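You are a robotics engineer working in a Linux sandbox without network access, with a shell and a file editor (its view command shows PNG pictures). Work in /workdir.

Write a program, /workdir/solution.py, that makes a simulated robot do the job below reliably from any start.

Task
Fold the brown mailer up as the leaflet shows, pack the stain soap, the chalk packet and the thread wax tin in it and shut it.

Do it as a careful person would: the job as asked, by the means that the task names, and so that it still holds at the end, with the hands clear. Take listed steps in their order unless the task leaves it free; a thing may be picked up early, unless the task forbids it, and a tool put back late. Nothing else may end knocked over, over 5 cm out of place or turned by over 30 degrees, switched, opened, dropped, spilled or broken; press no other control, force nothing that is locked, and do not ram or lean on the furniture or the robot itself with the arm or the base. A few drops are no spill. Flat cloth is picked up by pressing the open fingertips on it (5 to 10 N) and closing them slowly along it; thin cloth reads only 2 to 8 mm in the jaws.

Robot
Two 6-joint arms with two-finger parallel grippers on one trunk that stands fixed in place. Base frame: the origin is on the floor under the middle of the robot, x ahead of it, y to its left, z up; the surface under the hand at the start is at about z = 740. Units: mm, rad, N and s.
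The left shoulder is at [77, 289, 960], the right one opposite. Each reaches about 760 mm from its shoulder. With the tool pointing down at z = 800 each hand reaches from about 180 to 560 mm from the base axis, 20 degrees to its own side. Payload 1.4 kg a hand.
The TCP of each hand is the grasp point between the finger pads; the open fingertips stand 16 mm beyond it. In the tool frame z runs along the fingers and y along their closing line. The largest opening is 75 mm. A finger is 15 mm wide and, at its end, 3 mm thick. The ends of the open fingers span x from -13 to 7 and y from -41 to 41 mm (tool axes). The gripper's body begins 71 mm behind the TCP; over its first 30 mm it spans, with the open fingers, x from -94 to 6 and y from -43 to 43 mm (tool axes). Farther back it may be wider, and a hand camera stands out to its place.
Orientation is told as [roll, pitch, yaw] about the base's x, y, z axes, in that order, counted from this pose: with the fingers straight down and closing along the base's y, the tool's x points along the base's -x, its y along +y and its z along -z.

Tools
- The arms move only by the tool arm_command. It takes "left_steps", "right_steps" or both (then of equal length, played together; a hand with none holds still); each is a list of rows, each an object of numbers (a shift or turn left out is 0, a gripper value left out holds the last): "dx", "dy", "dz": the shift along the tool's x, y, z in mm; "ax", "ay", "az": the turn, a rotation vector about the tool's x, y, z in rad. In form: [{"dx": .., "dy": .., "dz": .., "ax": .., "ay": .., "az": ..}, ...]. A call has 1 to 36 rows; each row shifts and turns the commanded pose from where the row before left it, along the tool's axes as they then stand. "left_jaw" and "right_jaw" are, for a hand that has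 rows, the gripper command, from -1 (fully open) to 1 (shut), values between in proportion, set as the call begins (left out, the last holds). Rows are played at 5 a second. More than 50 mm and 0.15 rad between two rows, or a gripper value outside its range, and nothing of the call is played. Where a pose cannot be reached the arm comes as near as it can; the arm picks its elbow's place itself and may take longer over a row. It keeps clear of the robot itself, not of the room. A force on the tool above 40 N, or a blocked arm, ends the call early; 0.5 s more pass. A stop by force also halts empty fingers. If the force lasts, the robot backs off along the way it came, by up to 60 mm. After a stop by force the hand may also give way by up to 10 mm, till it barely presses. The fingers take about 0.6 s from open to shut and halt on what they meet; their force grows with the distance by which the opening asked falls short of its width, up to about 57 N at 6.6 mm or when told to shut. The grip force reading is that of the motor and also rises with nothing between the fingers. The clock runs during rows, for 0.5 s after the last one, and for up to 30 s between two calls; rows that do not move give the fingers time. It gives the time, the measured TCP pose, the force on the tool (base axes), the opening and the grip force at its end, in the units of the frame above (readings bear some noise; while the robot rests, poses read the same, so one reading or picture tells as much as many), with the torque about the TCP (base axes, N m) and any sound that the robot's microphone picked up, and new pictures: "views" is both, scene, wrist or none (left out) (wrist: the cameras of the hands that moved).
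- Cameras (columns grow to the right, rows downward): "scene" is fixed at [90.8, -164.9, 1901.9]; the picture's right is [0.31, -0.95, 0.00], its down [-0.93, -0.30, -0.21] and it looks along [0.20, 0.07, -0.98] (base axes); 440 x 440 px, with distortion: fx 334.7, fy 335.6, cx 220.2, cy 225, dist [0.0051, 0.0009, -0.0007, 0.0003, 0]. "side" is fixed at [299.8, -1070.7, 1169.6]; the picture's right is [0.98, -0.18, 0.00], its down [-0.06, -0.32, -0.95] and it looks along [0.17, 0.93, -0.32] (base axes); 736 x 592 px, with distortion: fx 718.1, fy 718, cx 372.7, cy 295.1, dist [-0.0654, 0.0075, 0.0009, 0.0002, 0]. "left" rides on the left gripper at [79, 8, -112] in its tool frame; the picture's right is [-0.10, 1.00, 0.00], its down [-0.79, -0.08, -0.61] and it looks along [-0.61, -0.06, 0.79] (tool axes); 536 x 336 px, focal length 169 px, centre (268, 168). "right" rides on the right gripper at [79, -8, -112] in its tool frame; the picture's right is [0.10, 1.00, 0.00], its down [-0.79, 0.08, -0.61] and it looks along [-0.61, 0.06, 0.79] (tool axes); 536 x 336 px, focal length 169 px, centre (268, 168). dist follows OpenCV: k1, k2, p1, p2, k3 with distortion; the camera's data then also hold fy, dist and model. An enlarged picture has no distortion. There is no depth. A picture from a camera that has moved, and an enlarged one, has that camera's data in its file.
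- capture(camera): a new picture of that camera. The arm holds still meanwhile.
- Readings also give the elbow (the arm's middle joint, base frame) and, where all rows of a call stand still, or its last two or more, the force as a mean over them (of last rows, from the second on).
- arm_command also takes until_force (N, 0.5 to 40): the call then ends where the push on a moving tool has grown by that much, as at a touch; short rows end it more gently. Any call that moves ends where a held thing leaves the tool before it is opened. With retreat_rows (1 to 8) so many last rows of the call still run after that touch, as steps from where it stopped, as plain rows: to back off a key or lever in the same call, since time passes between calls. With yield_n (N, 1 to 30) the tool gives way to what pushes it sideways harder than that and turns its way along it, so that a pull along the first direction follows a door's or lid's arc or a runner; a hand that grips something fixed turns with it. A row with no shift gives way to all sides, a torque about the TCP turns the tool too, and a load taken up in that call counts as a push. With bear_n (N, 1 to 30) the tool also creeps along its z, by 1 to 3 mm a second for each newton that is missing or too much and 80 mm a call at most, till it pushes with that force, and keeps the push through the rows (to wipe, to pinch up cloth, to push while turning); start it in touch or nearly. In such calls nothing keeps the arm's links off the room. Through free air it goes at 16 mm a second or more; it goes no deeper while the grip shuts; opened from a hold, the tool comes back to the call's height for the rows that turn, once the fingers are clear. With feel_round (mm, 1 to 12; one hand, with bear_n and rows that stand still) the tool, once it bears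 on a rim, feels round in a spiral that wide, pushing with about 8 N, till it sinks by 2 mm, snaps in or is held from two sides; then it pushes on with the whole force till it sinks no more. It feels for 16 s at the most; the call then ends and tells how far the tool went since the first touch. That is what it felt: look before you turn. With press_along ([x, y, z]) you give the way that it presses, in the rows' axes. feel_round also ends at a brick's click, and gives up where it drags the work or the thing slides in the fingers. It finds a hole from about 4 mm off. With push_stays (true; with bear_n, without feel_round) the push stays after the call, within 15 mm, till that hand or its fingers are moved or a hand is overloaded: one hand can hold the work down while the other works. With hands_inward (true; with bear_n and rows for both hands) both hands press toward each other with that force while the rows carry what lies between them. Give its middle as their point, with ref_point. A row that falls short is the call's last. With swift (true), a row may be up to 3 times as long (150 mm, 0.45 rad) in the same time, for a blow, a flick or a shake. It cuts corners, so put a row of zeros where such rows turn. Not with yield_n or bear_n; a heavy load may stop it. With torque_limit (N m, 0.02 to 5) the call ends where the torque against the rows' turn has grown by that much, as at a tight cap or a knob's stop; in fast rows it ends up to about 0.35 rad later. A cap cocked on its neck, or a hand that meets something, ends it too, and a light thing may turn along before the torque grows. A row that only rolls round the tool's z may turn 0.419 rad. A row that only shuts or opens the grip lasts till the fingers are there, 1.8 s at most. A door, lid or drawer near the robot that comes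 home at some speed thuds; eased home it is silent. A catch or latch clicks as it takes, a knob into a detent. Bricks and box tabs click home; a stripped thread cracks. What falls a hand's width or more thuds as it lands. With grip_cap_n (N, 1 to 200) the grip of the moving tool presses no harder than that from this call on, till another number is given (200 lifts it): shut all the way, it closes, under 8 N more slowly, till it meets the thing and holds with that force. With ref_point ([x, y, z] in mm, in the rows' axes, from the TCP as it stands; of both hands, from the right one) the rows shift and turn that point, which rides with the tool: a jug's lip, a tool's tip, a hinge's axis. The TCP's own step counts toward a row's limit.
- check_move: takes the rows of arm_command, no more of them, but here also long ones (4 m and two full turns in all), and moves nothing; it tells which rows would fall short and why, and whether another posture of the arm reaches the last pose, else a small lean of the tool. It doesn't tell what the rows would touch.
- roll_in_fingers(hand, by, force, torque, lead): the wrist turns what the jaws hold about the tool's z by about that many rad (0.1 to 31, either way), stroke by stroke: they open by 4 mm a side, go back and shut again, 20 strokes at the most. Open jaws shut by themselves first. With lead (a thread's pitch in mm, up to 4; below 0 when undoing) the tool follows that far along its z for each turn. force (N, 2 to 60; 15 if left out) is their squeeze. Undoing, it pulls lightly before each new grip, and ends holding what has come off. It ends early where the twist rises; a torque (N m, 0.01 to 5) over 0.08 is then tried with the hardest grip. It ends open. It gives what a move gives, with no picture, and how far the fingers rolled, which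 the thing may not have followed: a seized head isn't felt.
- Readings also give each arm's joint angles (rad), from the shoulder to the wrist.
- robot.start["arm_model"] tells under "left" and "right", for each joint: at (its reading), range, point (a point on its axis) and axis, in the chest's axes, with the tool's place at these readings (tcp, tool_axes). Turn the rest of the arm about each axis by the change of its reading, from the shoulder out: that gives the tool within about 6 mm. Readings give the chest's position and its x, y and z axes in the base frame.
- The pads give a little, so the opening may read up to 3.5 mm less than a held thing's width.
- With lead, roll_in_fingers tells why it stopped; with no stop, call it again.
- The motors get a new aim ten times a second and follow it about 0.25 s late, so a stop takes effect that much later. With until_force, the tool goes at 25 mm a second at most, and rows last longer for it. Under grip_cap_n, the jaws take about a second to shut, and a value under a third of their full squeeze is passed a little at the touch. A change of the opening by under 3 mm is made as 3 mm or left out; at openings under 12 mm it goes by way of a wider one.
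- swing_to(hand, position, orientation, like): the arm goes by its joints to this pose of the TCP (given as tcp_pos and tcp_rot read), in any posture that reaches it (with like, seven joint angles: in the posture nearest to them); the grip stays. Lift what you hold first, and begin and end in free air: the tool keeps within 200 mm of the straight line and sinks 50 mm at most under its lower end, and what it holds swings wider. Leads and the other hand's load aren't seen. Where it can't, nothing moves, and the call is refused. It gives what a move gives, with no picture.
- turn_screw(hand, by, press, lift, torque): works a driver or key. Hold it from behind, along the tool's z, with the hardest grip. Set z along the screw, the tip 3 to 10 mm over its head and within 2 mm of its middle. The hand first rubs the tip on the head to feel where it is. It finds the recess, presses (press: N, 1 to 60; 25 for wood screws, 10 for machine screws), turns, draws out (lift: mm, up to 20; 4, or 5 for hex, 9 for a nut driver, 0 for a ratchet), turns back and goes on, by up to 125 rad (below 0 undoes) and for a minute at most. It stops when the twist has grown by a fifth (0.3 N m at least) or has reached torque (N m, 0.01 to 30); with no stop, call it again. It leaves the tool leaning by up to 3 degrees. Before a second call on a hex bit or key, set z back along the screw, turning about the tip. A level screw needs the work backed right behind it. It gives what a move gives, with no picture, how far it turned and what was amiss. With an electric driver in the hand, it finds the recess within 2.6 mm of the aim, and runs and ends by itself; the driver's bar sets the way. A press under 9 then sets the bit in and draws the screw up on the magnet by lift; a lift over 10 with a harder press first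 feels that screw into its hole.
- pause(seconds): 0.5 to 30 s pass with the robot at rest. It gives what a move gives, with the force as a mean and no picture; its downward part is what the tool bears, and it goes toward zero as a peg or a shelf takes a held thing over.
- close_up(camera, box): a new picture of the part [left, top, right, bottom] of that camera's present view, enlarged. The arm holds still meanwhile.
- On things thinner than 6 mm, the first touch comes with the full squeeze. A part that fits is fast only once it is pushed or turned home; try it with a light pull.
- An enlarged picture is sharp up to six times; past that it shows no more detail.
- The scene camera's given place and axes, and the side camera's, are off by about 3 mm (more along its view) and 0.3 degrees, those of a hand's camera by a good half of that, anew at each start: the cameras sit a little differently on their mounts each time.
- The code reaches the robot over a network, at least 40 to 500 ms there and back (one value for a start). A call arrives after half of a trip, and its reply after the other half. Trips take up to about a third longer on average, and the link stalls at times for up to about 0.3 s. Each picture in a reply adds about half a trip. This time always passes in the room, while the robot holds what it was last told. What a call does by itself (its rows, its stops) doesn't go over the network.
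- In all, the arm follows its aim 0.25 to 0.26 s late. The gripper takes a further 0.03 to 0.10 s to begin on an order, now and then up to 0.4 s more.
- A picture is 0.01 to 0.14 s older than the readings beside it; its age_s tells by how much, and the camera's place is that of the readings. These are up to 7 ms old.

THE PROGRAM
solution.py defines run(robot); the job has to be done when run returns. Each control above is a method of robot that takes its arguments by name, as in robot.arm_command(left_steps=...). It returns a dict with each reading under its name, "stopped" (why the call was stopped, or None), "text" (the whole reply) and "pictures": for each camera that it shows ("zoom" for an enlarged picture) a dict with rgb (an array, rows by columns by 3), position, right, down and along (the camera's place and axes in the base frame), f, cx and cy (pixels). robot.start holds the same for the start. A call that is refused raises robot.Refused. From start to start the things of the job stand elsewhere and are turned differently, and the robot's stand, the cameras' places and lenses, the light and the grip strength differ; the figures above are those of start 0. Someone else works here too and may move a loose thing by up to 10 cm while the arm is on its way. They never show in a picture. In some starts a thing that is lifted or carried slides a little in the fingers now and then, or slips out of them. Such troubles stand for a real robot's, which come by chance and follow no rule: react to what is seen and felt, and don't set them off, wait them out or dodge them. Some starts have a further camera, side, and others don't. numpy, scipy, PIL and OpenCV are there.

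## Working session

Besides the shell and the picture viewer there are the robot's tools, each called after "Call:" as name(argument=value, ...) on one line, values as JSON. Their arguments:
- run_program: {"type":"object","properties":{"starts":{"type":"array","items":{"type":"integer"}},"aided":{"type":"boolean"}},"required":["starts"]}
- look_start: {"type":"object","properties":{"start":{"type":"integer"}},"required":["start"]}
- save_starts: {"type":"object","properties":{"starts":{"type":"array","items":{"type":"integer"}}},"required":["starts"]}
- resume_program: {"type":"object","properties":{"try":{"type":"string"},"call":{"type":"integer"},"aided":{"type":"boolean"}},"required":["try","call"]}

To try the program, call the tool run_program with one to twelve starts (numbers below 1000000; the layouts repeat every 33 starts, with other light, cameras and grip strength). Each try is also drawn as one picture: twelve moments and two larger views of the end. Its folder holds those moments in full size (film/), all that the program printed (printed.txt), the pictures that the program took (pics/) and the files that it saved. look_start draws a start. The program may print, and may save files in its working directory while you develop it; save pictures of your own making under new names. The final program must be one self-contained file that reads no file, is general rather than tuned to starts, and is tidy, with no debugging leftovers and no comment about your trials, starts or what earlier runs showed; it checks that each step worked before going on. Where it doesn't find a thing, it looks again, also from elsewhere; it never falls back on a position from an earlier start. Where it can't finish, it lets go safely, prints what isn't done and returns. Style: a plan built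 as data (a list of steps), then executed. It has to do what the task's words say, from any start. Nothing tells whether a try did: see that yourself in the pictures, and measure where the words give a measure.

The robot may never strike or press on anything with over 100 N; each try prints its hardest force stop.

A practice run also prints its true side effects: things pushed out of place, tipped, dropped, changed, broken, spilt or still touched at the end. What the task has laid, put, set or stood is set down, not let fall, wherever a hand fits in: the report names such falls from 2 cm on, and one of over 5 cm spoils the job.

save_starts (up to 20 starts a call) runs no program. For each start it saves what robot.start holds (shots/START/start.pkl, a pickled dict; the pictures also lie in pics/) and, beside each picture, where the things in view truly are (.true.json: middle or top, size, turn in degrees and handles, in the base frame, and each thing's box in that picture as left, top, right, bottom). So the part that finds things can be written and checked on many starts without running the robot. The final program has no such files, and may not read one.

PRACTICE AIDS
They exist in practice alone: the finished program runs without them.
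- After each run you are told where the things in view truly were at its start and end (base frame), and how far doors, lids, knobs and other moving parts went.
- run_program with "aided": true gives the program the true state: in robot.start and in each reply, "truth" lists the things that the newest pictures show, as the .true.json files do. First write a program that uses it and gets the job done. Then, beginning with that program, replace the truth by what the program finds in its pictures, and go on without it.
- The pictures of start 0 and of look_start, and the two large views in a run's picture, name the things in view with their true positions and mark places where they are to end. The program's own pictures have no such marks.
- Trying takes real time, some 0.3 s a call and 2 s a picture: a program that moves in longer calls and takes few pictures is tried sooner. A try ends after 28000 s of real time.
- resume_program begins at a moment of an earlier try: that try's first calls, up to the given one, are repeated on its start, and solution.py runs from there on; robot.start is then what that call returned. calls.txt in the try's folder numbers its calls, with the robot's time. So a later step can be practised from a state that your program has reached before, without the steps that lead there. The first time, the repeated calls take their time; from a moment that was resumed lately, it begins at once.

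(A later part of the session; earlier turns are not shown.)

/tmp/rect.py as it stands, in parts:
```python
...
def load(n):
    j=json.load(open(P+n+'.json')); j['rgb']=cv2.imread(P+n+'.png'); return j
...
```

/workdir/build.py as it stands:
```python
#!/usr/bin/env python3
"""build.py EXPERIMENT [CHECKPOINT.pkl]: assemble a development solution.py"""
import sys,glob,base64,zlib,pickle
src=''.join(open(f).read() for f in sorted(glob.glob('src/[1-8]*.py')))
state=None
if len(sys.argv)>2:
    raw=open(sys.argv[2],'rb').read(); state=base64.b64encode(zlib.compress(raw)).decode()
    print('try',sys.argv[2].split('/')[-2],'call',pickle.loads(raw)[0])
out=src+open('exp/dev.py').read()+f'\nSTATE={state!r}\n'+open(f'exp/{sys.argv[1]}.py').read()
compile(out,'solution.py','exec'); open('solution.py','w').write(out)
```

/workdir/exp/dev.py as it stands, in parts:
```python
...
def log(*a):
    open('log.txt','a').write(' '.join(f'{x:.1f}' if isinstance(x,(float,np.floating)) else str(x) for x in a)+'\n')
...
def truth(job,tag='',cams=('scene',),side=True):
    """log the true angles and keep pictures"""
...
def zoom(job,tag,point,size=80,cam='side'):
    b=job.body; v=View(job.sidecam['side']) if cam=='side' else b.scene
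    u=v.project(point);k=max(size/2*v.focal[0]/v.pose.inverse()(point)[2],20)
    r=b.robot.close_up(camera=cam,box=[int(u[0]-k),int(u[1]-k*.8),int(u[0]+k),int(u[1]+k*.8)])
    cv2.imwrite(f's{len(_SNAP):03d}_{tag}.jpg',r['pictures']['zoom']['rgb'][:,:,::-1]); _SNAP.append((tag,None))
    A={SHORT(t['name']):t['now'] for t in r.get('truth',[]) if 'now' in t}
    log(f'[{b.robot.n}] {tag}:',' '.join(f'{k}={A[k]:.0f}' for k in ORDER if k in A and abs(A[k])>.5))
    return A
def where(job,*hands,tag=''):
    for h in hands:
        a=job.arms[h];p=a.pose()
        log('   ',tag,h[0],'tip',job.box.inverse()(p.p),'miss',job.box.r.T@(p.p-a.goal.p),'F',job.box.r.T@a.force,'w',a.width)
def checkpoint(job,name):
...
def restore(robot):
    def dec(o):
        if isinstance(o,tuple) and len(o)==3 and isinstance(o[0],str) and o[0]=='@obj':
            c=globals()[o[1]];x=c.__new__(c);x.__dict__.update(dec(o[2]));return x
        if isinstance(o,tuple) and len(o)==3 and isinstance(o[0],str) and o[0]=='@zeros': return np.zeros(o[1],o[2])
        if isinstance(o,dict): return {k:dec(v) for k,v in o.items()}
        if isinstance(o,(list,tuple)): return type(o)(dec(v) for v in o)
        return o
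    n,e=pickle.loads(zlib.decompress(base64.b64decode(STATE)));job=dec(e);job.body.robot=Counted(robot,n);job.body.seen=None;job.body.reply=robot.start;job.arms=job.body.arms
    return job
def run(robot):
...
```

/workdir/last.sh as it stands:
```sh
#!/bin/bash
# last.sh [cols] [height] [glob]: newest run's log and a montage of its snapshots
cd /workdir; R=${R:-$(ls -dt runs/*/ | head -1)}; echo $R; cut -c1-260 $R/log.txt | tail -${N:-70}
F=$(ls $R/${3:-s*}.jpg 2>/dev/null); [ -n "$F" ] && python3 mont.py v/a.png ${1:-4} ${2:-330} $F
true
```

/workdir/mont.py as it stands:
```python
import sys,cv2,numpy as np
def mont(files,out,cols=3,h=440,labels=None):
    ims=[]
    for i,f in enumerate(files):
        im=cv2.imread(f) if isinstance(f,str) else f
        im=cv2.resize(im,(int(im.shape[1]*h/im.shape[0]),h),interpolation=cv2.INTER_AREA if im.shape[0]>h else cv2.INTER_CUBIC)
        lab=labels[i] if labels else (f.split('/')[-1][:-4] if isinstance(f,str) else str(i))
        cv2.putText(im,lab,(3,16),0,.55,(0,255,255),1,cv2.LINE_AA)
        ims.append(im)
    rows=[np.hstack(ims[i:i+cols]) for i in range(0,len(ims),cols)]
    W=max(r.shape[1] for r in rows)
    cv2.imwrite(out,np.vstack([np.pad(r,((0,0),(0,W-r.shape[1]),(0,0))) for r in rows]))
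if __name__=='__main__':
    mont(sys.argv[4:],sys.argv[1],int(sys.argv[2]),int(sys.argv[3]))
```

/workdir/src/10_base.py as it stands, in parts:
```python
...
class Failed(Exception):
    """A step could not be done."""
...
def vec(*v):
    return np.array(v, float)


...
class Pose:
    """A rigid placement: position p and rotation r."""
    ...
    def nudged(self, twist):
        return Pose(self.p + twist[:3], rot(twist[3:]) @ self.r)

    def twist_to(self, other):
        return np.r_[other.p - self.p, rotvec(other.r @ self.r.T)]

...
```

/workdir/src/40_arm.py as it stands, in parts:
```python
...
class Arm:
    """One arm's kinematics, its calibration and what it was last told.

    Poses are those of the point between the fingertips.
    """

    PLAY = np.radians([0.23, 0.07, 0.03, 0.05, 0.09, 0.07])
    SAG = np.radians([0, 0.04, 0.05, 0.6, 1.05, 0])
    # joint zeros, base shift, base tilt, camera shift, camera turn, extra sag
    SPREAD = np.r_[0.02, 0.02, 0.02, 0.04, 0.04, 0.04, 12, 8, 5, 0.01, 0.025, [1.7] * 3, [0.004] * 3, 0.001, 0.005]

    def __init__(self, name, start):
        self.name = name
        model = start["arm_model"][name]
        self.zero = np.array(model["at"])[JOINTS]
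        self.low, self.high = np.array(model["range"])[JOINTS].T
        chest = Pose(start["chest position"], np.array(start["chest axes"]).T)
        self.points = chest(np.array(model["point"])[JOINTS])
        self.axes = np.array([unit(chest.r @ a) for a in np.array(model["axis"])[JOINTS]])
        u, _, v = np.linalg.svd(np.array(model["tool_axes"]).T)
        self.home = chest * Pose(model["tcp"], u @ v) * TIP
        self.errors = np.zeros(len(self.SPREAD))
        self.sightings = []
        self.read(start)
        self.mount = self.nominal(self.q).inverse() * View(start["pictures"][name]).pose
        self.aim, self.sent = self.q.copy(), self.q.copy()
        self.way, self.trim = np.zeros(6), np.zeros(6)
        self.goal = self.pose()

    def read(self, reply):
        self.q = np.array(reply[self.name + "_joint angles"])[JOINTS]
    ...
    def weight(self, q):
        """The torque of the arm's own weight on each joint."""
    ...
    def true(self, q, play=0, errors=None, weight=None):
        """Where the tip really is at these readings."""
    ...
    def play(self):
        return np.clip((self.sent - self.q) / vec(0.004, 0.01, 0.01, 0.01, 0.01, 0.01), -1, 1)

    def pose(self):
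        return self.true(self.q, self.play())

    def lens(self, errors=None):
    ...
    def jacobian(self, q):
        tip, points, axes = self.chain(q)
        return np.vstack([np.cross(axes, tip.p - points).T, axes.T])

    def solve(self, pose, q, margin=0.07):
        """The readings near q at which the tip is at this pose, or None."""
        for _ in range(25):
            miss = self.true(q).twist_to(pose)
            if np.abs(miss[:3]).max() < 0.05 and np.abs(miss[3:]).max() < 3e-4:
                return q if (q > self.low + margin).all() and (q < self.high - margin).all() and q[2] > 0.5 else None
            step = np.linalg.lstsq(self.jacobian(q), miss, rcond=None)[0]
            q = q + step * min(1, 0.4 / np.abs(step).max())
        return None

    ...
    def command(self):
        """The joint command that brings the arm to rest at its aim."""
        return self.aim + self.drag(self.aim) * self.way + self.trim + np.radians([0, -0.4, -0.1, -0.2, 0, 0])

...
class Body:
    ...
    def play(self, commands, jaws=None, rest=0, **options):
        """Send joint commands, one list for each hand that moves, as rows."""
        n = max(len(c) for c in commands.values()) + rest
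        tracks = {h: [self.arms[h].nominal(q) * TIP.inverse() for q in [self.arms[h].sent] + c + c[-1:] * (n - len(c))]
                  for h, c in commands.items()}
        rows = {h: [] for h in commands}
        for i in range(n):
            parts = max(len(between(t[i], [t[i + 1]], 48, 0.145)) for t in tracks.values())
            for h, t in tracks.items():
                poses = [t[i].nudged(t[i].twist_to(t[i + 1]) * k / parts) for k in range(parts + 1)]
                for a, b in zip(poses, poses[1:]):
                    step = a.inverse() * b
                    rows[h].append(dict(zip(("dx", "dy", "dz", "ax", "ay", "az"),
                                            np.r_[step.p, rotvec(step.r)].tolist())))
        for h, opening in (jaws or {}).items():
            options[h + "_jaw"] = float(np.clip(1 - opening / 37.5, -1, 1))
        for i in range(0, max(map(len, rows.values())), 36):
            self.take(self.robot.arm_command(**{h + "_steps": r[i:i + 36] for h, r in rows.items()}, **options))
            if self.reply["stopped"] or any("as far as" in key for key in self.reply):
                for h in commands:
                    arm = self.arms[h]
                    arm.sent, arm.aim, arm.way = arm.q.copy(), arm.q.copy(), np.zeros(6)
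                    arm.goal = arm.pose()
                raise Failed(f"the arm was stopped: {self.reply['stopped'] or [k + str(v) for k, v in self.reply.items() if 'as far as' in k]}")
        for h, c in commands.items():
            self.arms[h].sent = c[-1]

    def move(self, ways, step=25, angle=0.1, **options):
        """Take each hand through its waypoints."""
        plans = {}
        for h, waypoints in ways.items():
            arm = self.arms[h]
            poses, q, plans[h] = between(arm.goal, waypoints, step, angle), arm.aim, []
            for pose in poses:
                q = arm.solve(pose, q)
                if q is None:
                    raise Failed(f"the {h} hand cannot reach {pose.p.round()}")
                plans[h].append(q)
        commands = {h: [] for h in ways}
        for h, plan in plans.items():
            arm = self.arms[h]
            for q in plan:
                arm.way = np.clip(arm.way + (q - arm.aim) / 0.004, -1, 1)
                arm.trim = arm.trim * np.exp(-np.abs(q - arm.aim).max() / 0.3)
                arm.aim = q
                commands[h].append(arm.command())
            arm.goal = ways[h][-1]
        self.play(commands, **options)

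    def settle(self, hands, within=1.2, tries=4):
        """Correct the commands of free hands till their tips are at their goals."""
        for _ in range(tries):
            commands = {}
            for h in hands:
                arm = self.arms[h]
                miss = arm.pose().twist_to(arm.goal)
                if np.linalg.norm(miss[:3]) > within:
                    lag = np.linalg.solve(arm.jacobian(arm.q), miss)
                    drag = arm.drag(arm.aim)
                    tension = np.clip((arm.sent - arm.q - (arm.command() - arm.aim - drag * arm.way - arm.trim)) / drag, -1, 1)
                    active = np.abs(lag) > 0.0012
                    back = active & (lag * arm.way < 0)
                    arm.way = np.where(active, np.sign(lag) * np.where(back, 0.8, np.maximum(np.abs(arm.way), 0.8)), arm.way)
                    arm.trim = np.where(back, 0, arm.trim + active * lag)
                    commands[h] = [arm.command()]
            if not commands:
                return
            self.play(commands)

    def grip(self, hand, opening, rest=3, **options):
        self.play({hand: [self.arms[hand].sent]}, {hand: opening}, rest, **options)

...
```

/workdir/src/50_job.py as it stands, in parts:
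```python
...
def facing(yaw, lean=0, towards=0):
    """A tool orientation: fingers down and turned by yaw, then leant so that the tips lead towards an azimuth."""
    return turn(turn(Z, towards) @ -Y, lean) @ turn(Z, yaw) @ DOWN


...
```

Call:
resume_program(try="010_start11", call=46)

```text
start 11: the program ran to its end; ended at 149 s after 40 calls; force stops 0; side effects: none; picture: runs/011_start11/film.png
truly, at the start (base frame, mm): brown mailer middle [386.0, 27.0, 741.0], turned -90.0 degrees; stain soap middle [674.0, 365.0, 749.0], turned -121.0 degrees; brown mailer inside top [390.0, 27.0, 743.0], turned -90.0 degrees; chalk packet middle [663.0, 255.0, 748.0], turned 104.0 degrees; thread wax tin middle [617.0, -275.0, 748.0], turned -91.0 degrees; brown mailer right front ear middle [291.0, -100.0, 741.0], turned to -0.0 degrees (shut 90.0, open 0.0); brown mailer right outer wall middle [385.0, -111.0, 741.0], turned to 0.0 degrees (shut 90.0, open 0.0); brown mailer right wall top middle [385.0, -149.0, 741.0], turned to 0.0 degrees (shut 90.0, open 0.0); brown mailer right inner wall middle [385.0, -186.0, 741.0], turned to 0.0 degrees (shut 90.0, open 0.0); brown mailer front wall middle [290.0, 27.0, 741.0], turned to 0.0 degrees (shut 90.0, open 0.0); brown mailer right back ear middle [480.0, -101.0, 741.0], turned to 0.0 degrees (shut 90.0, open 0.0); brown mailer back wall middle [482.0, 27.0, 741.0], turned to -0.0 degrees (shut 90.0, open 0.0); brown mailer right lid wing middle [576.0, -92.0, 741.0], turned to 0.0 degrees (shut 90.0, open 0.0); brown mailer left front ear middle [292.0, 155.0, 741.0], turned to -0.0 degrees (shut 90.0, open 0.0); brown mailer left outer wall middle [386.0, 165.0, 741.0], turned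 to 0.0 degrees (shut 90.0, open 0.0); brown mailer left inner wall middle [387.0, 240.0, 741.0], turned to 0.0 degrees (shut 90.0, open 0.0)
truly, at the end (base frame, mm): brown mailer middle [429.0, 26.0, 742.0], turned -90.0 degrees; stain soap middle [674.0, 365.0, 749.0], turned -121.0 degrees; brown mailer inside top [433.0, 26.0, 743.0], turned -90.0 degrees; chalk packet middle [663.0, 255.0, 748.0], turned 104.0 degrees; thread wax tin middle [617.0, -275.0, 748.0], turned -91.0 degrees; brown mailer right back ear middle [523.0, -101.0, 742.0], turned to 0.0 degrees (shut 90.0, open 0.0); brown mailer right inner wall middle [429.0, -187.0, 742.0], turned to -0.0 degrees (shut 90.0, open 0.0); brown mailer left back ear middle [523.0, 154.0, 742.0], turned to 0.0 degrees (shut 90.0, open 0.0); brown mailer right wall top middle [429.0, -150.0, 742.0], turned to 0.1 degrees (shut 90.0, open 0.0); brown mailer left inner wall middle [429.0, 239.0, 742.0], turned to 0.0 degrees (shut 90.0, open 0.0); brown mailer left wall top middle [429.0, 202.0, 742.0], turned to 0.1 degrees (shut 90.0, open 0.0); brown mailer right lid wing middle [620.0, -92.0, 742.0], turned to 0.0 degrees (shut 90.0, open 0.0); brown mailer right outer wall middle [429.0, -112.0, 741.0], turned to -0.0 degrees (shut 90.0, open 0.0); brown mailer left lid wing middle [620.0, 144.0, 742.0], turned to 0.0 degrees (shut 90.0, open 0.0); brown mailer left outer wall middle [429.0, 164.0, 742.0], turned to 0.0 degrees (shut 90.0, open 0.0); brown mailer right front ear middle [334.0, -101.0, 742.0], turned to 0.0 degrees (shut 90.0, open 0.0)
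truly, parts that move: brown mailer right front ear turns from 90 (shut) to 0 (open) degrees: -0 at the start, -0 to -0 on the way, 0 at the end; brown mailer right outer wall turns from 90 (shut) to 0 (open) degrees: 0 at the start, 0 to 0 on the way, -0 at the end; brown mailer right wall top turns from 90 (shut) to 0 (open) degrees: 0 at the start, 0 to 0.1 on the way, 0.1 at the end; brown mailer right inner wall turns from 90 (shut) to 0 (open) degrees: 0 at the start, 0 to 0 on the way, -0 at the end; brown mailer front wall turns from 90 (shut) to 0 (open) degrees: 0 at the start, 0 to 0 on the way, 0 at the end; brown mailer right back ear turns from 90 (shut) to 0 (open) degrees: 0 at the start, 0 to 0 on the way, 0 at the end; brown mailer back wall turns from 90 (shut) to 0 (open) degrees: -0 at the start, -0 to -0 on the way, 0 at the end; brown mailer right lid wing turns from 90 (shut) to 0 (open) degrees: 0 at the start, 0 to 0 on the way, 0 at the end
```

```bash
cd /workdir && ./last.sh; python3 - <<'EOF'
import pickle,glob,numpy as np
np.set_printoptions(precision=3,suppress=True,linewidth=200)
D=pickle.load(open(sorted(glob.glob('runs/*/data.pkl'))[-1],'rb'))
T=[];Q=[];W=[]
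for h,q,sent,F,M,J,R,w,p in D:
    M2=M+np.cross(-R[:,2]*0.016,F)
    tau=J[:3].T@F/1000+J[3:].T@M2
    T.append(-tau);Q.append(sent-q);W.append(w)
T,Q,W=map(np.array,(T,Q,W))
print(len(T))
for j in range(6):
    A=np.c_[Q[:,j],np.ones(len(Q))]
    c,res,*_=np.linalg.lstsq(A,T[:,j],rcond=None)
    print(j,c,'rms',np.std(A@c-T[:,j]),'range',np.ptp(T[:,j]))
print(np.c_[np.degrees(Q),T][:22])
EOF
```

```text
runs/011_start11/
40
0 [48.802 -0.003] rms 0.3095773597399937 range 2.088550027209357
1 [27.832  0.99 ] rms 1.3687112609373178 range 5.785981815233748
2 [81.998  0.35 ] rms 0.907323804316928 range 5.333550582429641
3 [17.57  -0.004] rms 1.1560110977162457 range 4.300997567833607
4 [10.984  0.048] rms 0.17816040817146467 range 1.2058907327375141
5 [ 8.734 -0.059] rms 0.16413139180394348 range 0.8012760706207075
[[ 0.153  0.443  0.706 -0.67  -0.745  0.548  0.005  0.442  0.339 -0.03   0.006 -0.01 ]
 [ 0.187  3.489  0.983 -3.98  -0.756  0.583  0.307  3.723  1.487 -0.784 -0.025  0.077]
 [ 0.185  1.23   1.24  -2.804 -0.651  1.116  0.193  2.43   2.062  0.345 -0.09   0.039]
 [-0.482  1.094 -0.716 -1.706 -0.439  0.654 -0.315  0.09  -0.77  -0.641  0.112  0.06 ]
 [ 0.405  1.917  1.759 -3.581  0.403 -0.508  0.03   4.018  3.231  0.373  0.224 -0.171]
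 [-0.512  3.803 -0.01  -3.87   2.449 -1.674 -0.86   3.606  0.659 -1.317  0.785 -0.262]
 [ 0.523  1.057 -0.161 -2.39   0.945  1.088  0.456  1.571  0.052 -0.712 -0.16   0.133]
 [ 0.598  3.159 -0.238 -4.598  1.036 -0.678  0.068  3.344  0.191 -1.598  0.224 -0.05 ]
 [ 0.85   1.672  1.443 -5.147 -0.787 -0.363  1.107  3.737  2.429 -0.081 -0.421  0.03 ]
 [-0.437 -0.339 -1.334  0.915 -0.665  0.631 -0.061 -0.553 -0.573 -0.008 -0.086  0.056]
 [-0.264  1.248  0.615 -0.926 -0.907 -0.679 -0.165  0.23   0.085 -0.091  0.041 -0.114]
 [-0.026  3.537  0.611 -2.847 -0.621 -0.658 -0.014  3.864  1.76  -0.306  0.152 -0.117]
 [-0.165  3.395  0.061 -4.116  0.025 -1.479 -0.497  2.525 -0.917 -2.435  0.296 -0.529]
 [ 0.05   3.132 -0.587 -2.275  0.008  0.362 -0.64   1.382 -1.09  -2.031  0.314 -0.32 ]
 [-0.218  0.361  0.905 -1.041  0.079  0.715 -0.03   3.434  3.26   1.6    0.178  0.222]
 [-0.521  3.23  -1.69  -1.899  0.476 -1.533 -0.827  0.584 -1.725 -2.296  0.297 -0.468]
 [ 0.43   0.087 -0.162 -1.099 -0.107  0.699  1.228  2.556  2.783  1.527 -0.257  0.272]
 [ 1.14   3.175 -0.733 -4.373 -0.51  -1.586  0.636  1.068 -1.792 -2.596 -0.122 -0.463]
 [-0.249  3.735 -0.683 -3.61  -0.716  0.052 -0.063  2.983  0.54  -1.139  0.153 -0.177]
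 [-0.216 -1.922  0.039  0.307 -0.59  -0.751  0.015 -0.794  0.07   0.635 -0.066  0.099]
 [ 0.274  0.659  0.863 -0.713 -0.422  0.938 -0.099  0.638  0.658  0.138  0.019  0.004]
 [ 0.206  3.562  1.164 -3.866 -0.424  0.87   0.423  3.675  1.016 -1.113 -0.092  0.204]]cut: runs/011_start11//log.txt: No such file or directory
```

```bash
cd /workdir && python3 - <<'EOF'
import pickle,glob,numpy as np
np.set_printoptions(precision=2,suppress=True,linewidth=200)
D=pickle.load(open(sorted(glob.glob('runs/*/data.pkl'))[-1],'rb'))
K=np.array([80,80,80,10,10,10.])
for h,q,sent,F,M,J,R,w,p in D[:30]:
    Jm=J.copy();Jm[:3]/=1000
    Wm=-np.linalg.solve(Jm.T,K*(sent-q-np.radians([0,-.4,-.1,-.2,0,0])))
    M2=M+np.cross(-R[:,2]*0.016,F)
    print(p.round(1),F,M2,'| model',Wm[:3],Wm[3:])
EOF
```

```text
[331.7 222.1 754.3] [ 0.4 -0.1  1.7] [ 0.04  0.08 -0.  ] | model [2.3  0.49 4.72] [ 0.14  0.47 -0.1 ]
[331.2 222.5 737.2] [-0.7  1.5 15.4] [ 0.07  0.04 -0.04] | model [-5.16  2.4  20.31] [-0.05 -1.42  0.03]
[331.7 221.5 738.6] [2.7 0.1 7.5] [ 0.11  0.08 -0.05] | model [4.02 0.61 9.87] [ 0.28  1.1  -0.23]
[332.4 222.4 738.8] [-2.6 -0.2  2.2] [ 0.05 -0.08 -0.06] | model [-9.08  0.05  6.96] [ 0.08 -2.3   0.02]
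[332.4 222.2 738.3] [ 3.6 -1.2 13.3] [0.16 0.26 0.07] | model [ 5.08  0.66 14.07] [ 0.21  1.49 -0.02]
[331.9 222.4 737.3] [-4.  -2.4 16.6] [ 0.15 -0.08  0.1 ] | model [-13.56  -0.6   20.92] [-0.03 -3.41  0.49]
[331.7 221.6 738.3] [-1.9  2.4  7.6] [-0.03 -0.11 -0.04] | model [-4.17  3.89  7.75] [-0.72 -0.97  0.01]
[332.  221.2 737.3] [-4.1  1.2 16. ] [ 0.06 -0.14  0.07] | model [-11.36   4.67  17.79] [-0.8  -2.92  0.49]
[332.3 220.9 737.9] [ 2.7  3.  13.2] [0.   0.14 0.08] | model [ 5.2   2.49 13.3 ] [0.05 1.61 0.09]
[331.7 220.  842.4] [-0.6  0.1 -2.2] [ 0.04 -0.1  -0.04] | model [-8.29  0.15 -4.42] [-0.14 -2.2   0.01]
[540.1 250.  753.7] [ 0.1 -0.5  0.7] [0.07 0.11 0.07] | model [-1.14 -0.95  5.06] [ 0.49 -0.22  0.13]
[540.7 252.6 739.2] [-0.4  0.   8.9] [0.15 0.13 0.  ] | model [-14.34  -0.54  11.56] [ 0.57 -3.33  0.82]
[540.4 250.7 739.2] [-9.3 -0.5  9.8] [ 0.18 -0.06  0.14] | model [-19.91  -1.38  11.09] [ 0.6  -4.56  1.28]
[540.7 251.6 739.6] [-7.6 -0.6  6.6] [ 0.07 -0.01 -0.02] | model [-29.03  -0.78   8.81] [ 0.41 -7.22  1.7 ]
[541.2 251.  741.2] [ 7.  -0.5  4.5] [ 0.07  0.15 -0.08] | model [8.97 0.29 3.34] [ 0.1   2.41 -0.82]
[541.2 250.7 739.8] [-9.1 -1.2  5.3] [ 0.14 -0.13  0.13] | model [-47.88  -4.43   7.38] [  0.94 -12.11   3.39]
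[542.1 250.9 741.3] [6.9 2.1 2.8] [-0.04  0.21 -0.09] | model [-3.28  1.46  1.5 ] [-0.18 -0.7   0.05]
[542.9 249.1 739.6] [-10.1   2.1   6.9] [ 0.03 -0.1   0.11] | model [-29.5    2.33   9.61] [-0.11 -6.99  1.88]
[543.9 249.4 738.9] [-3.9  0.3  8.4] [ 0.11  0.05 -0.04] | model [-33.51  -1.53  10.7 ] [ 0.69 -8.15  1.85]
[545.1 248.9 845.8] [ 2.4 -0.2 -2.3] [ 0.01 -0.01  0.01] | model [15.12 -0.4   0.05] [ 0.22  3.81 -0.78]
[ 332.1 -177.3  755.5] [0.9 0.7 1.8] [-0.09  0.07  0.03] | model [ 2.96 -0.45  5.49] [-0.11  0.6   0.14]
[ 331.5 -176.8  738.6] [-1.4 -2.6 15.2] [-0.01  0.09  0.09] | model [-3.73 -3.06 19.41] [ 0.35 -1.05  0.04]
[ 331.5 -176.9  738.7] [-5.6 -2.9 15.8] [ 0.02 -0.15  0.06] | model [-11.23  -3.69  19.99] [ 0.6  -2.69  0.08]
[ 331.5 -176.1  740.3] [ 4.8 -1.3  6.9] [0.03 0.15 0.06] | model [ 8.37 -1.79  6.31] [-0.04  1.93  0.23]
[ 330.5 -176.7  739.3] [-4.3 -2.   8.8] [-0.  -0.1 -0.1] | model [-10.69  -6.17  12.84] [ 1.52 -2.94 -0.35]
[ 330.6 -176.   739.8] [ 4.4 -0.6 10.2] [-0.06  0.23  0.11] | model [ 7.31 -0.63 11.37] [-0.29  1.87  0.24]
[ 333.2 -177.1  740.4] [-5.  -1.9  1.5] [ 0.01 -0.11  0.05] | model [-12.47  -3.96   5.71] [ 1.06 -3.44 -0.05]
[ 334.6 -176.4  739.3] [-3.9 -3.7 12.3] [ 0.06 -0.1  -0.1 ] | model [-8.88 -6.99 15.92] [ 1.43 -2.4  -0.34]
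[ 334.6 -176.7  739.5] [ 4.1  0.6 11.9] [-0.09  0.25  0.09] | model [ 7.58  2.11 11.71] [-1.    2.15  0.36]
[ 332.  -178.8  842.1] [-0.7 -0.5 -2.7] [-0.   -0.06 -0.08] | model [-3.92 -3.09 -4.46] [ 0.73 -1.1  -0.21]
```

```bash
cd /workdir && python3 - <<'EOF'
s=open('src/40_arm.py').read()
s=s.replace('''    SAG = np.radians([0, 0.04, 0.05, 0.6, 1.05, 0])
''','''    SAG = np.radians([0, 0.04, 0.05, 0.6, 1.05, 0])
    STIFFNESS = vec(80, 80, 80, 10, 10, 10)
    BIAS = np.radians([0, -0.4, -0.1, -0.2, 0, 0])
''')
s=s.replace('''        self.goal = self.pose()

    def read''','''        self.goal, self.push = self.pose(), np.zeros(3)

    def read''')
s=s.replace('''    def pose(self):
        return self.true(self.q, self.play())
''','''    def strain(self):
        """The torque that each joint surely puts on the world, beyond its friction."""
        lag, drag = self.sent - self.q - self.BIAS, self.drag(self.q)
        return self.STIFFNESS * (lag - np.clip(lag, -drag, drag))

    def pose(self):
        return self.true(self.q, self.play(), weight=self.weight(self.q) - self.strain())

    def torques(self, q, push):
        return self.jacobian(q)[:3].T @ push / 1000

    def felt(self):
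        """The force that the tip puts on the world; its part across the fingers is the surer one."""
        trust = 1 / (self.STIFFNESS * self.drag(self.q))
        lever = self.jacobian(self.q)[:3].T / 1000
        torque = self.STIFFNESS * (self.sent - self.q - self.BIAS - self.drag(self.q) * self.way)
        return np.linalg.lstsq(lever * trust[:, None], torque * trust, rcond=None)[0]
''')
s=s.replace('''    def solve(self, pose, q, margin=0.07):''','''    def solve(self, pose, q, push=np.zeros(3), margin=0.07):''')
s=s.replace('''            miss = self.true(q).twist_to(pose)''','''            miss = self.true(q, weight=self.weight(q) - self.torques(q, push)).twist_to(pose)''')
s=s.replace('''        return self.aim + self.drag(self.aim) * self.way + self.trim + np.radians([0, -0.4, -0.1, -0.2, 0, 0])''',
'''        spring = self.torques(self.aim, self.push) / self.STIFFNESS
        return self.aim + self.drag(self.aim) * self.way + self.trim + self.BIAS + spring''')
s=s.replace('''                    arm.goal = arm.pose()
''','''                    arm.goal, arm.push = arm.pose(), np.zeros(3)
''')
old=s[s.index('    def move(self'):s.index('    def settle(')]
new='''    def move(self, ways, step=25, angle=0.1, **options):
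        """Take each hand through its waypoints: poses, or poses with the force that the tip is to put on the world."""
        plans = {}
        for h, waypoints in ways.items():
            arm, plans[h] = self.arms[h], []
            q, pose, push = arm.aim, arm.goal, arm.push
            for waypoint in waypoints:
                goal, force = waypoint if isinstance(waypoint, tuple) else (waypoint, np.zeros(3))
                twist = pose.twist_to(goal)
                n = int(np.ceil(max(np.linalg.norm(twist[:3]) / step, np.linalg.norm(twist[3:]) / angle,
                                    np.linalg.norm(force - push) / 3, 1e-3)))
                for t in np.arange(1, n + 1) / n:
                    q = arm.solve(pose.nudged(twist * t), q, push + (force - push) * t)
                    if q is None:
                        raise Failed(f"the {h} hand cannot reach {goal.p.round()}")
                    plans[h].append((q, pose.nudged(twist * t), push + (force - push) * t))
                pose, push = goal, force
        commands = {h: [] for h in ways}
        for h, plan in plans.items():
            arm = self.arms[h]
            for q, arm.goal, arm.push in plan:
                arm.way = np.clip(arm.way + (q - arm.aim) / 0.004, -1, 1)
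                arm.trim = arm.trim * np.exp(-np.abs(q - arm.aim).max() / 0.3)
                arm.aim = q
                commands[h].append(arm.command())
        self.play(commands, **options)

'''
s=s.replace(old,new)
open('src/40_arm.py','w').write(s)
s=open('exp/dev.py').read()
s=s.replace("'F',job.box.r.T@a.force,'w',a.width)","'read',-job.box.r.T@a.force,'felt',job.box.r.T@a.felt(),'w',a.width)")
s=s.replace("job.arms=job.body.arms","job.arms=job.body.arms\n    for a in job.arms.values(): a.__dict__.setdefault('push',np.zeros(3))")
open('exp/dev.py','w').write(s)
EOF
cat > exp/e5.py <<'EOF'
def experiment(job):
    b=job.body
    def P(x,y,z,yaw,lean=0,tow=0,F=(0,0,0)): return Pose(job.box((x,y,z)),facing(yaw,lean,tow)),job.box.r@vec(*F)
    b.grip('left',75)
    b.move({'left':[P(-200,0,120,-90),P(-200,0,20,-90)]})
    b.move({'left':[P(-200,0,3,-90),P(-200,0,2,-90,F=(0,0,-15))]},step=5); where(job,'left')
    for opening,lean,push in ((0,14,3),(0,14,6),(0,30,6),(75,15,3),(75,15,6),(75,30,6)):
        log('open',opening,'lean',lean,'push',push)
        b.grip('right',opening)
        off=Pose((0,opening/2,0))
        def Q(x,z,F=(0,0,0)):
            p,f=P(x,0,z,0,lean,90,F); return p*off,f
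        b.move({'right':[Q(256,60),Q(256,12)]}); where(job,'right')
        b.move({'right':[Q(256,0,(0,0,-1.5))]},step=3); where(job,'right')
        b.move({'right':[Q(247,0,(-1,0,-1)),Q(247,0,(-push,0,-1))]},step=3); where(job,'right')
        zoom(job,'push',job.box((246,0,10)),120)
        for z in (4,12):
            b.move({'right':[Q(247,z,(-push,0,0.5))]},step=2); where(job,'right')
            zoom(job,f'lift{z}',job.box((246,0,10)),120)
        b.move({'right':[Q(247,12),Q(265,12)]},step=5)
    truth(job,'end')
EOF
./build.py e5 runs/010_start11/ck_drag.pkl
```

```text
try 010_start11 call 46
```

Call:
resume_program(try="010_start11", call=46, aided=true)

```text
start 11: the program ran to its end; ended at 154 s after 65 calls; force stops 0; side effects: order box left inner is still touched; picture: runs/012_start11/film.png
truly, at the start (base frame, mm): brown mailer middle [386.0, 27.0, 741.0], turned -90.0 degrees; stain soap middle [674.0, 365.0, 749.0], turned -121.0 degrees; brown mailer inside top [390.0, 27.0, 743.0], turned -90.0 degrees; chalk packet middle [663.0, 255.0, 748.0], turned 104.0 degrees; thread wax tin middle [617.0, -275.0, 748.0], turned -91.0 degrees; brown mailer right front ear middle [291.0, -100.0, 741.0], turned to -0.0 degrees (shut 90.0, open 0.0); brown mailer right outer wall middle [385.0, -111.0, 741.0], turned to 0.0 degrees (shut 90.0, open 0.0); brown mailer right wall top middle [385.0, -149.0, 741.0], turned to 0.0 degrees (shut 90.0, open 0.0); brown mailer right inner wall middle [385.0, -186.0, 741.0], turned to 0.0 degrees (shut 90.0, open 0.0); brown mailer front wall middle [290.0, 27.0, 741.0], turned to 0.0 degrees (shut 90.0, open 0.0); brown mailer right back ear middle [480.0, -101.0, 741.0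], turned to 0.0 degrees (shut 90.0, open 0.0); brown mailer back wall middle [482.0, 27.0, 741.0], turned to -0.0 degrees (shut 90.0, open 0.0); brown mailer right lid wing middle [576.0, -92.0, 741.0], turned to 0.0 degrees (shut 90.0, open 0.0); brown mailer left front ear middle [292.0, 155.0, 741.0], turned to -0.0 degrees (shut 90.0, open 0.0); brown mailer left outer wall middle [386.0, 165.0, 741.0], turned to 0.0 degrees (shut 90.0, open 0.0); brown mailer left inner wall middle [387.0, 240.0, 741.0], turned to 0.0 degrees (shut 90.0, open 0.0)
truly, at the end (base frame, mm): brown mailer middle [426.0, 30.0, 742.0], turned -91.0 degrees; stain soap middle [674.0, 365.0, 749.0], turned -121.0 degrees; brown mailer inside top [430.0, 30.0, 743.0], turned -91.0 degrees; chalk packet middle [663.0, 255.0, 748.0], turned 104.0 degrees; thread wax tin middle [617.0, -275.0, 748.0], turned -91.0 degrees; brown mailer left inner wall middle [430.0, 243.0, 741.0], turned to 0.6 degrees (shut 90.0, open 0.0); brown mailer left wall top middle [429.0, 206.0, 741.0], turned to -0.5 degrees (shut 90.0, open 0.0); brown mailer right inner wall middle [422.0, -183.0, 743.0], turned to 1.1 degrees (shut 90.0, open 0.0); brown mailer left outer wall middle [429.0, 168.0, 742.0], turned to -0.0 degrees (shut 90.0, open 0.0); brown mailer right wall top middle [423.0, -146.0, 742.0], turned to 1.0 degrees (shut 90.0, open 0.0); brown mailer right outer wall middle [423.0, -108.0, 742.0], turned to -0.0 degrees (shut 90.0, open 0.0); brown mailer left front ear middle [334.0, 160.0, 742.0], turned to 0.0 degrees (shut 90.0, open 0.0); brown mailer left back ear middle [523.0, 156.0, 742.0], turned to 0.0 degrees (shut 90.0, open 0.0); brown mailer right back ear middle [518.0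, -99.0, 742.0], turned to 0.0 degrees (shut 90.0, open 0.0); brown mailer right front ear middle [329.0, -95.0, 742.0], turned to 0.0 degrees (shut 90.0, open 0.0); brown mailer left lid wing middle [619.0, 144.0, 742.0], turned to 0.0 degrees (shut 90.0, open 0.0)
truly, parts that move: brown mailer right front ear turns from 90 (shut) to 0 (open) degrees: -0 at the start, -0 to -0 on the way, 0 at the end; brown mailer right outer wall turns from 90 (shut) to 0 (open) degrees: 0 at the start, 0 to 3.7 on the way, -0 at the end; brown mailer right wall top turns from 90 (shut) to 0 (open) degrees: 0 at the start, 0 to 2.8 on the way, 1 at the end; brown mailer right inner wall turns from 90 (shut) to 0 (open) degrees: 0 at the start, 0 to 2.5 on the way, 1.1 at the end; brown mailer front wall turns from 90 (shut) to 0 (open) degrees: 0 at the start, 0 to 0 on the way, 0 at the end; brown mailer right back ear turns from 90 (shut) to 0 (open) degrees: 0 at the start, 0 to 0 on the way, 0 at the end; brown mailer back wall turns from 90 (shut) to 0 (open) degrees: -0 at the start, -0 to -0 on the way, 0 at the end; brown mailer right lid wing turns from 90 (shut) to 0 (open) degrees: 0 at the start, 0 to 0 on the way, 0 at the end
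```

```bash
cd /workdir && ./last.sh 6 200
```

```text
runs/012_start11/
     l tip [-202.4   -4.    -0.5] miss [-2.4 -4.  -2.5] read [  0.3   2.2 -15.5] felt [  0.1  -0.3 -13. ] w 74.8
open 0 lean 14 push 3
     r tip [258.7  -2.4  16.8] miss [ 2.7 -2.4  4.8] read [-1.  -0.7 -1.1] felt [-0.5  0.6 -1.7] w 0.0
     r tip [258.4   0.7   1. ] miss [2.4 0.7 1. ] read [-0.3 -0.3 -1.8] felt [-0.1 -0.2 -1.4] w 0.0
     r tip [247.3   1.7   0. ] miss [0.3 1.7 0. ] read [-3.8  2.1 -3.2] felt [-2.5 -0.4  0.2] w 0.0
[54] push: 
     r tip [247.6   1.5   1.1] miss [ 0.6  1.5 -2.9] read [-2.9 -1.9  2.6] felt [-2.4 -0.5  2.3] w 0.0
[56] lift4: 
     r tip [247.2   0.4  11.4] miss [ 0.2  0.4 -0.6] read [-3.1  0.5  1.8] felt [-2.7  0.   0.6] w 0.0
[58] lift12: Router=3 Rtop=2 Rinner=1
open 0 lean 14 push 6
     r tip [258.8  -4.8  12.5] miss [ 2.8 -4.8  0.5] read [-0.9 -1.7 -0.8] felt [-0.3  0.4  0.3] w 0.0
     r tip [259.1   0.7   0.3] miss [3.1 0.7 0.3] read [-1.1 -0.7 -3.7] felt [-0.2 -0.2 -0.6] w 0.0
     r tip [246.    0.7   1.6] miss [-1.   0.7  1.6] read [-5.4  2.  -2.4] felt [-5.4 -0.2 -0.3] w 0.0
[64] push: Rtop=1 Rinner=1
     r tip [246.3   0.1   2.6] miss [-0.7  0.1 -1.4] read [-4.9 -2.3  3.8] felt [-5.3 -0.3  1.9] w 0.0
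[66] lift4: Rtop=1 Rinner=1
     r tip [245.4  -0.3  12.7] miss [-1.6 -0.3  0.7] read [-4.6  0.8  3.7] felt [-5.6  0.2 -0.3] w 0.0
[68] lift12: Router=3 Rtop=3 Rinner=2
open 0 lean 30 push 6
     r tip [257.4  -5.8  12.5] miss [ 1.4 -5.8  0.5] read [ 0.7 -0.8 -0.5] felt [-0.6  0.2 -0.6] w 0.0
     r tip [257.2  -2.1   0.8] miss [ 1.2 -2.1  0.8] read [ 0.3  0.7 -4.1] felt [-0.6 -0.2 -2.2] w 0.0
     r tip [245.5  -0.1   0.3] miss [-1.5 -0.1  0.3] read [-5.6 -1.8  0.3] felt [-4.   0.2  2.5] w 0.0
[74] push: Rtop=1 Rinner=1
     r tip [245.6  -1.5   0.9] miss [-1.4 -1.5 -3.1] read [-6.7 -2.7  2.7] felt [-3.9  0.2  4.3] w 0.0
[76] lift4: Rtop=1 Rinner=1
     r tip [244.6  -3.6  10.4] miss [-2.4 -3.6 -1.6] read [-6.3  0.2  3.3] felt [-4.   0.4  3.7] w 0.0
[78] lift12: Router=2 Rtop=3 Rinner=2
open 75 lean 15 push 3
     r tip [218.5  -6.1  22.2] miss [-1.3 -6.   0.5] read [-0.6  0.2 -0.6] felt [0.6 0.8 2.5] w 74.9
     r tip [218.8  -0.5   9.8] miss [-0.9 -0.4  0.1] read [-0.7  0.2 -4.6] felt [0.7 0.2 1.9] w 74.8
     r tip [206.1   2.4  10.7] miss [-4.7  2.5  1. ] read [-4.2  4.9 -2.6] felt [-1.5 -0.2  0.5] w 75.0
[84] push: Rtop=1 Rinner=1
     r tip [206.5   1.9  12.8] miss [-4.3  2.  -0.9] read [-1.8  0.2  3.1] felt [-1.5 -0.2  2.2] w 75.0
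[86] lift4: Router=1 Rtop=1 Rinner=1
     r tip [206.1   1.4  21.3] miss [-4.6  1.5 -0.4] read [-2.5  0.1  2.7] felt [-1.5 -0.1  2. ] w 75.0
[88] lift12: Router=4 Rtop=2 Rinner=2
open 75 lean 15 push 6
     r tip [222.8  -4.1  21. ] miss [ 3.  -4.  -0.7] read [-0.8 -0.8 -2. ] felt [-0.1  0.2  1. ] w 74.9
     r tip [222.1   1.   10. ] miss [2.4 1.1 0.3] read [-1.2 -0.5 -4.4] felt [ 0.1 -0.1  0.1] w 74.8
     r tip [207.4   1.9  10.5] miss [-3.4  2.   0.8] read [-4.9  7.5 -3.4] felt [-4.4 -0.1  2. ] w 75.0
[94] push: Rtop=1 Rinner=1
     r tip [207.7   1.9  12.7] miss [-3.1  2.  -1. ] read [-5.1  0.3  3.1] felt [-4.4 -0.1  3.7] w 75.0
[96] lift4: Router=1 Rtop=1 Rinner=1
     r tip [206.8   1.8  22.3] miss [-3.9  1.9  0.6] read [-4.7  0.9  3.5] felt [-4.4 -0.1  3.1] w 75.0
[98] lift12: Router=3 Rtop=3 Rinner=2
open 75 lean 30 push 6
     r tip [223.1  -3.7  31.3] miss [-0.4 -3.6  0.6] read [ 0.4 -0.2 -1.8] felt [-0.3  0.4 -0.3] w 74.9
     r tip [223.   -0.6  20.2] miss [-0.6 -0.5  1.4] read [ 0.6 -0.7 -5.2] felt [-0.  -0.2 -1.4] w 74.8
     r tip [210.9   0.2  20.4] miss [-3.6  0.3  1.6] read [-4.5 -1.4 -1.4] felt [-3.9 -0.2  1.3] w 75.0
[104] push: Rtop=1 Rinner=1
     r tip [211.3  -1.3  21.6] miss [-3.2 -1.2 -1.1] read [-4.7 -1.5  2. ] felt [-3.9 -0.1  3. ] w 75.0
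[106] lift4: Linner=1 Rtop=1 Rinner=1
     r tip [210.6  -2.1  30.7] miss [-3.9 -2.  -0. ] read [-5.1  0.5  4.5] felt [-4.3  0.5  1.9] w 75.0
[108] lift12: Linner=1 Router=3 Rtop=2 Rinner=2
[111] end: Linner=1 Rtop=1 Rinner=1 | ? front,back,lid,Rwing,tuck | ([426.0, 30.0, 742.0], -91.0, 0)
```

View /workdir/v/a.png

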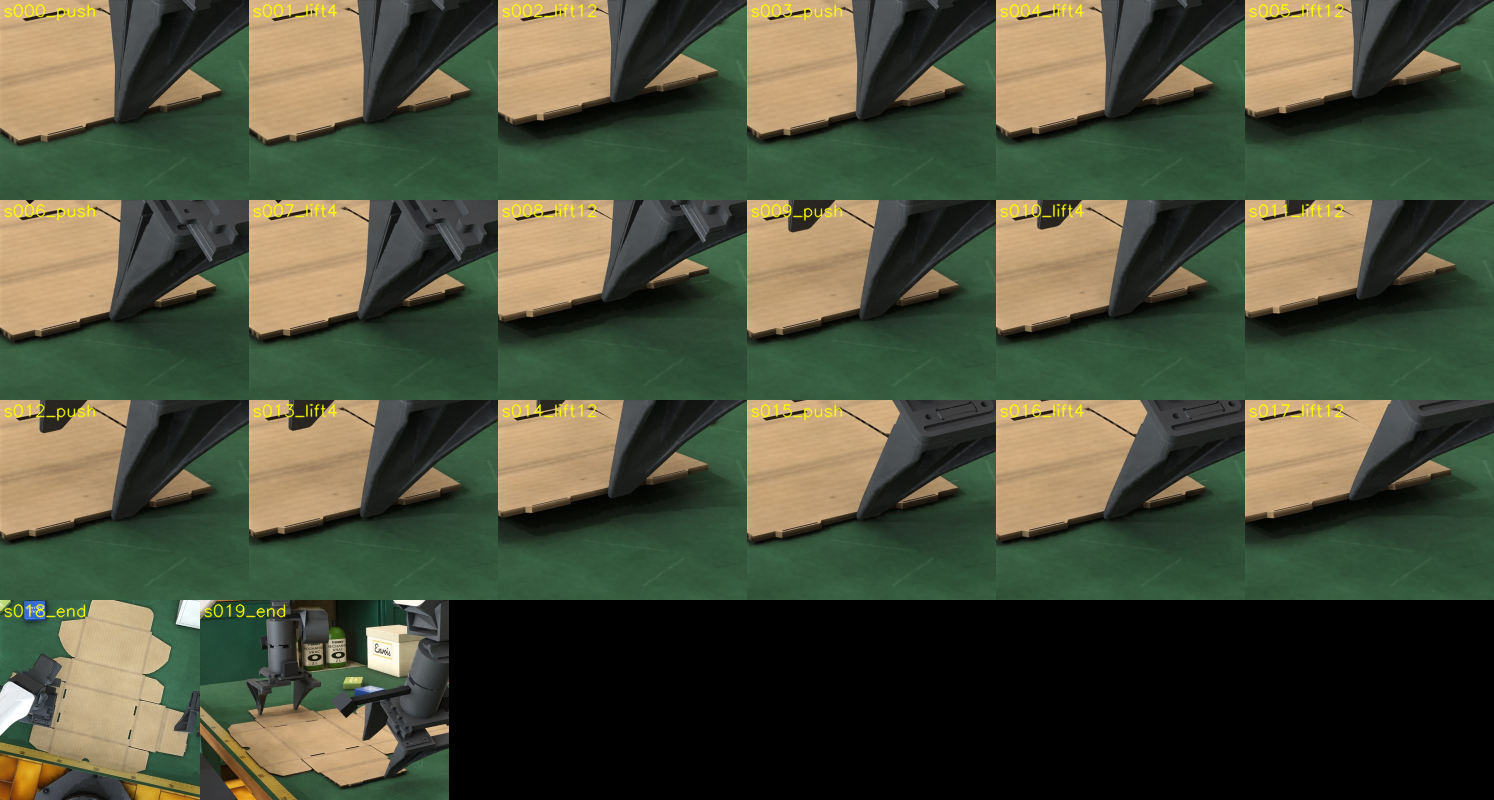

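```bash
cd /workdir && cat > exp/e5.py <<'EOF'
def experiment(job):
    b=job.body
    def P(x,y,z,yaw,lean=0,tow=0,F=(0,0,0)): return Pose(job.box((x,y,z)),facing(yaw,lean,tow)),job.box.r@vec(*F)
    b.grip('right',40);b.grip('left',0)
    b.move({'right':[P(70,30,120,20,20,70),P(70,30,20,20,20,70)]})
    b.move({'right':[P(70,30,8,20,20,70),P(70,30,8,20,20,70,F=(0,0,-12))]},step=5); where(job,'right')
    X0=-45
    def Q(y,z,F=(0,0,0),lean=14): return P(X0,y,z,-90,lean,0,F)
    def arc(a,r,off,push=0,lean=14):
        t=np.radians(a);d=vec(0,-np.cos(t),np.sin(t));n=vec(0,-np.sin(t),-np.cos(t))
        p=vec(0,-61.5,1.5)+r*d+off*n
        return Q(p[1],p[2],-push*d,lean)
    b.move({'left':[Q(-142,80),Q(-142,12)]})
    b.move({'left':[Q(-142,0,(0,0,-1.5))]},step=3); where(job,'left')
    b.move({'left':[Q(-133,0,(0,1,-1)),Q(-133,0,(0,4,-1))]},step=3); where(job,'left')
    for a in (10,20,30,45):
        b.move({'left':[arc(a,71,1.5,4 if a<25 else 3)]},step=3); where(job,'left')
        zoom(job,f'lift{a}',job.box((X0,-90,35)),200)
    b.move({'left':[arc(45,71,1.5,0),arc(45,71,15,0),arc(30,90,15,0)]},step=5)
    zoom(job,f'rel',job.box((X0,-90,35)),200)
    for a in (60,90,110,130,150):
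        path=[arc(t,55,4,0,14+max(0,t-90)*.5) for t in np.arange(30,a+1,10)]
        b.move({'left':[arc(30,90,15,0),arc(10,90,5,0)]+path},step=8); where(job,'left')
        zoom(job,f'at{a}',job.box((X0,-70,35)),200)
        b.move({'left':path[::-1]},step=10)
        zoom(job,f'rel{a}',job.box((X0,-70,35)),200)
    for i in range(2):
        b.robot.pause(seconds=20);zoom(job,f'later',job.box((X0,-70,35)),200)
    truth(job,'end')
EOF
./build.py e5 runs/010_start11/ck_drag.pkl
```

```text
try 010_start11 call 46
```

Call:
resume_program(try="010_start11", call=46, aided=true)

```text
start 11: the program ran to its end; ended at 192 s after 44 calls; force stops 0; side effects: order box is still touched; picture: runs/013_start11/film.png
truly, at the start (base frame, mm): brown mailer middle [386.0, 27.0, 741.0], turned -90.0 degrees; stain soap middle [674.0, 365.0, 749.0], turned -121.0 degrees; brown mailer inside top [390.0, 27.0, 743.0], turned -90.0 degrees; chalk packet middle [663.0, 255.0, 748.0], turned 104.0 degrees; thread wax tin middle [617.0, -275.0, 748.0], turned -91.0 degrees; brown mailer right front ear middle [291.0, -100.0, 741.0], turned to -0.0 degrees (shut 90.0, open 0.0); brown mailer right outer wall middle [385.0, -111.0, 741.0], turned to 0.0 degrees (shut 90.0, open 0.0); brown mailer right wall top middle [385.0, -149.0, 741.0], turned to 0.0 degrees (shut 90.0, open 0.0); brown mailer right inner wall middle [385.0, -186.0, 741.0], turned to 0.0 degrees (shut 90.0, open 0.0); brown mailer front wall middle [290.0, 27.0, 741.0], turned to 0.0 degrees (shut 90.0, open 0.0); brown mailer right back ear middle [480.0, -101.0, 741.0], turned to 0.0 degrees (shut 90.0, open 0.0); brown mailer back wall middle [482.0, 27.0, 741.0], turned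 to -0.0 degrees (shut 90.0, open 0.0); brown mailer right lid wing middle [576.0, -92.0, 741.0], turned to 0.0 degrees (shut 90.0, open 0.0); brown mailer left front ear middle [292.0, 155.0, 741.0], turned to -0.0 degrees (shut 90.0, open 0.0); brown mailer left outer wall middle [386.0, 165.0, 741.0], turned to 0.0 degrees (shut 90.0, open 0.0); brown mailer left inner wall middle [387.0, 240.0, 741.0], turned to 0.0 degrees (shut 90.0, open 0.0)
truly, at the end (base frame, mm): brown mailer middle [429.0, 26.0, 741.0], turned -90.0 degrees; stain soap middle [674.0, 365.0, 749.0], turned -121.0 degrees; brown mailer inside top [433.0, 26.0, 743.0], turned -90.0 degrees; chalk packet middle [663.0, 255.0, 748.0], turned 104.0 degrees; thread wax tin middle [617.0, -275.0, 748.0], turned -91.0 degrees; brown mailer front wall middle [333.0, 26.0, 742.0], turned to 0.0 degrees (shut 90.0, open 0.0); brown mailer right outer wall middle [429.0, -112.0, 742.0], turned to 0.1 degrees (shut 90.0, open 0.0); brown mailer right back ear middle [523.0, -101.0, 742.0], turned to 0.0 degrees (shut 90.0, open 0.0); brown mailer left front ear middle [334.0, 154.0, 742.0], turned to 0.0 degrees (shut 90.0, open 0.0); brown mailer right wall top middle [429.0, -150.0, 742.0], turned to 0.1 degrees (shut 90.0, open 0.0); brown mailer back wall middle [525.0, 26.0, 741.0], turned to 0.0 degrees (shut 90.0, open 0.0); brown mailer right front ear middle [334.0, -101.0, 742.0], turned to 0.0 degrees (shut 90.0, open 0.0); brown mailer right inner wall middle [429.0, -187.0, 742.0], turned to -0.0 degrees (shut 90.0, open 0.0); brown mailer left outer wall middle [429.0, 164.0, 742.0], turned to -0.0 degrees (shut 90.0, open 0.0); brown mailer right lid wing middle [620.0, -92.0, 742.0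], turned to 0.0 degrees (shut 90.0, open 0.0); brown mailer left wall top middle [429.0, 202.0, 742.0], turned to 0.1 degrees (shut 90.0, open 0.0)
truly, parts that move: brown mailer right front ear turns from 90 (shut) to 0 (open) degrees: -0 at the start, -0 to -0 on the way, 0 at the end; brown mailer right outer wall turns from 90 (shut) to 0 (open) degrees: 0 at the start, 0 to 0.1 on the way, 0.1 at the end; brown mailer right wall top turns from 90 (shut) to 0 (open) degrees: 0 at the start, 0 to 0.1 on the way, 0.1 at the end; brown mailer right inner wall turns from 90 (shut) to 0 (open) degrees: 0 at the start, 0 to 0 on the way, -0 at the end; brown mailer front wall turns from 90 (shut) to 0 (open) degrees: 0 at the start, 0 to 0 on the way, 0 at the end; brown mailer right back ear turns from 90 (shut) to 0 (open) degrees: 0 at the start, 0 to 0 on the way, 0 at the end; brown mailer back wall turns from 90 (shut) to 0 (open) degrees: -0 at the start, -0 to -0 on the way, 0 at the end; brown mailer right lid wing turns from 90 (shut) to 0 (open) degrees: 0 at the start, 0 to 0 on the way, 0 at the end
```

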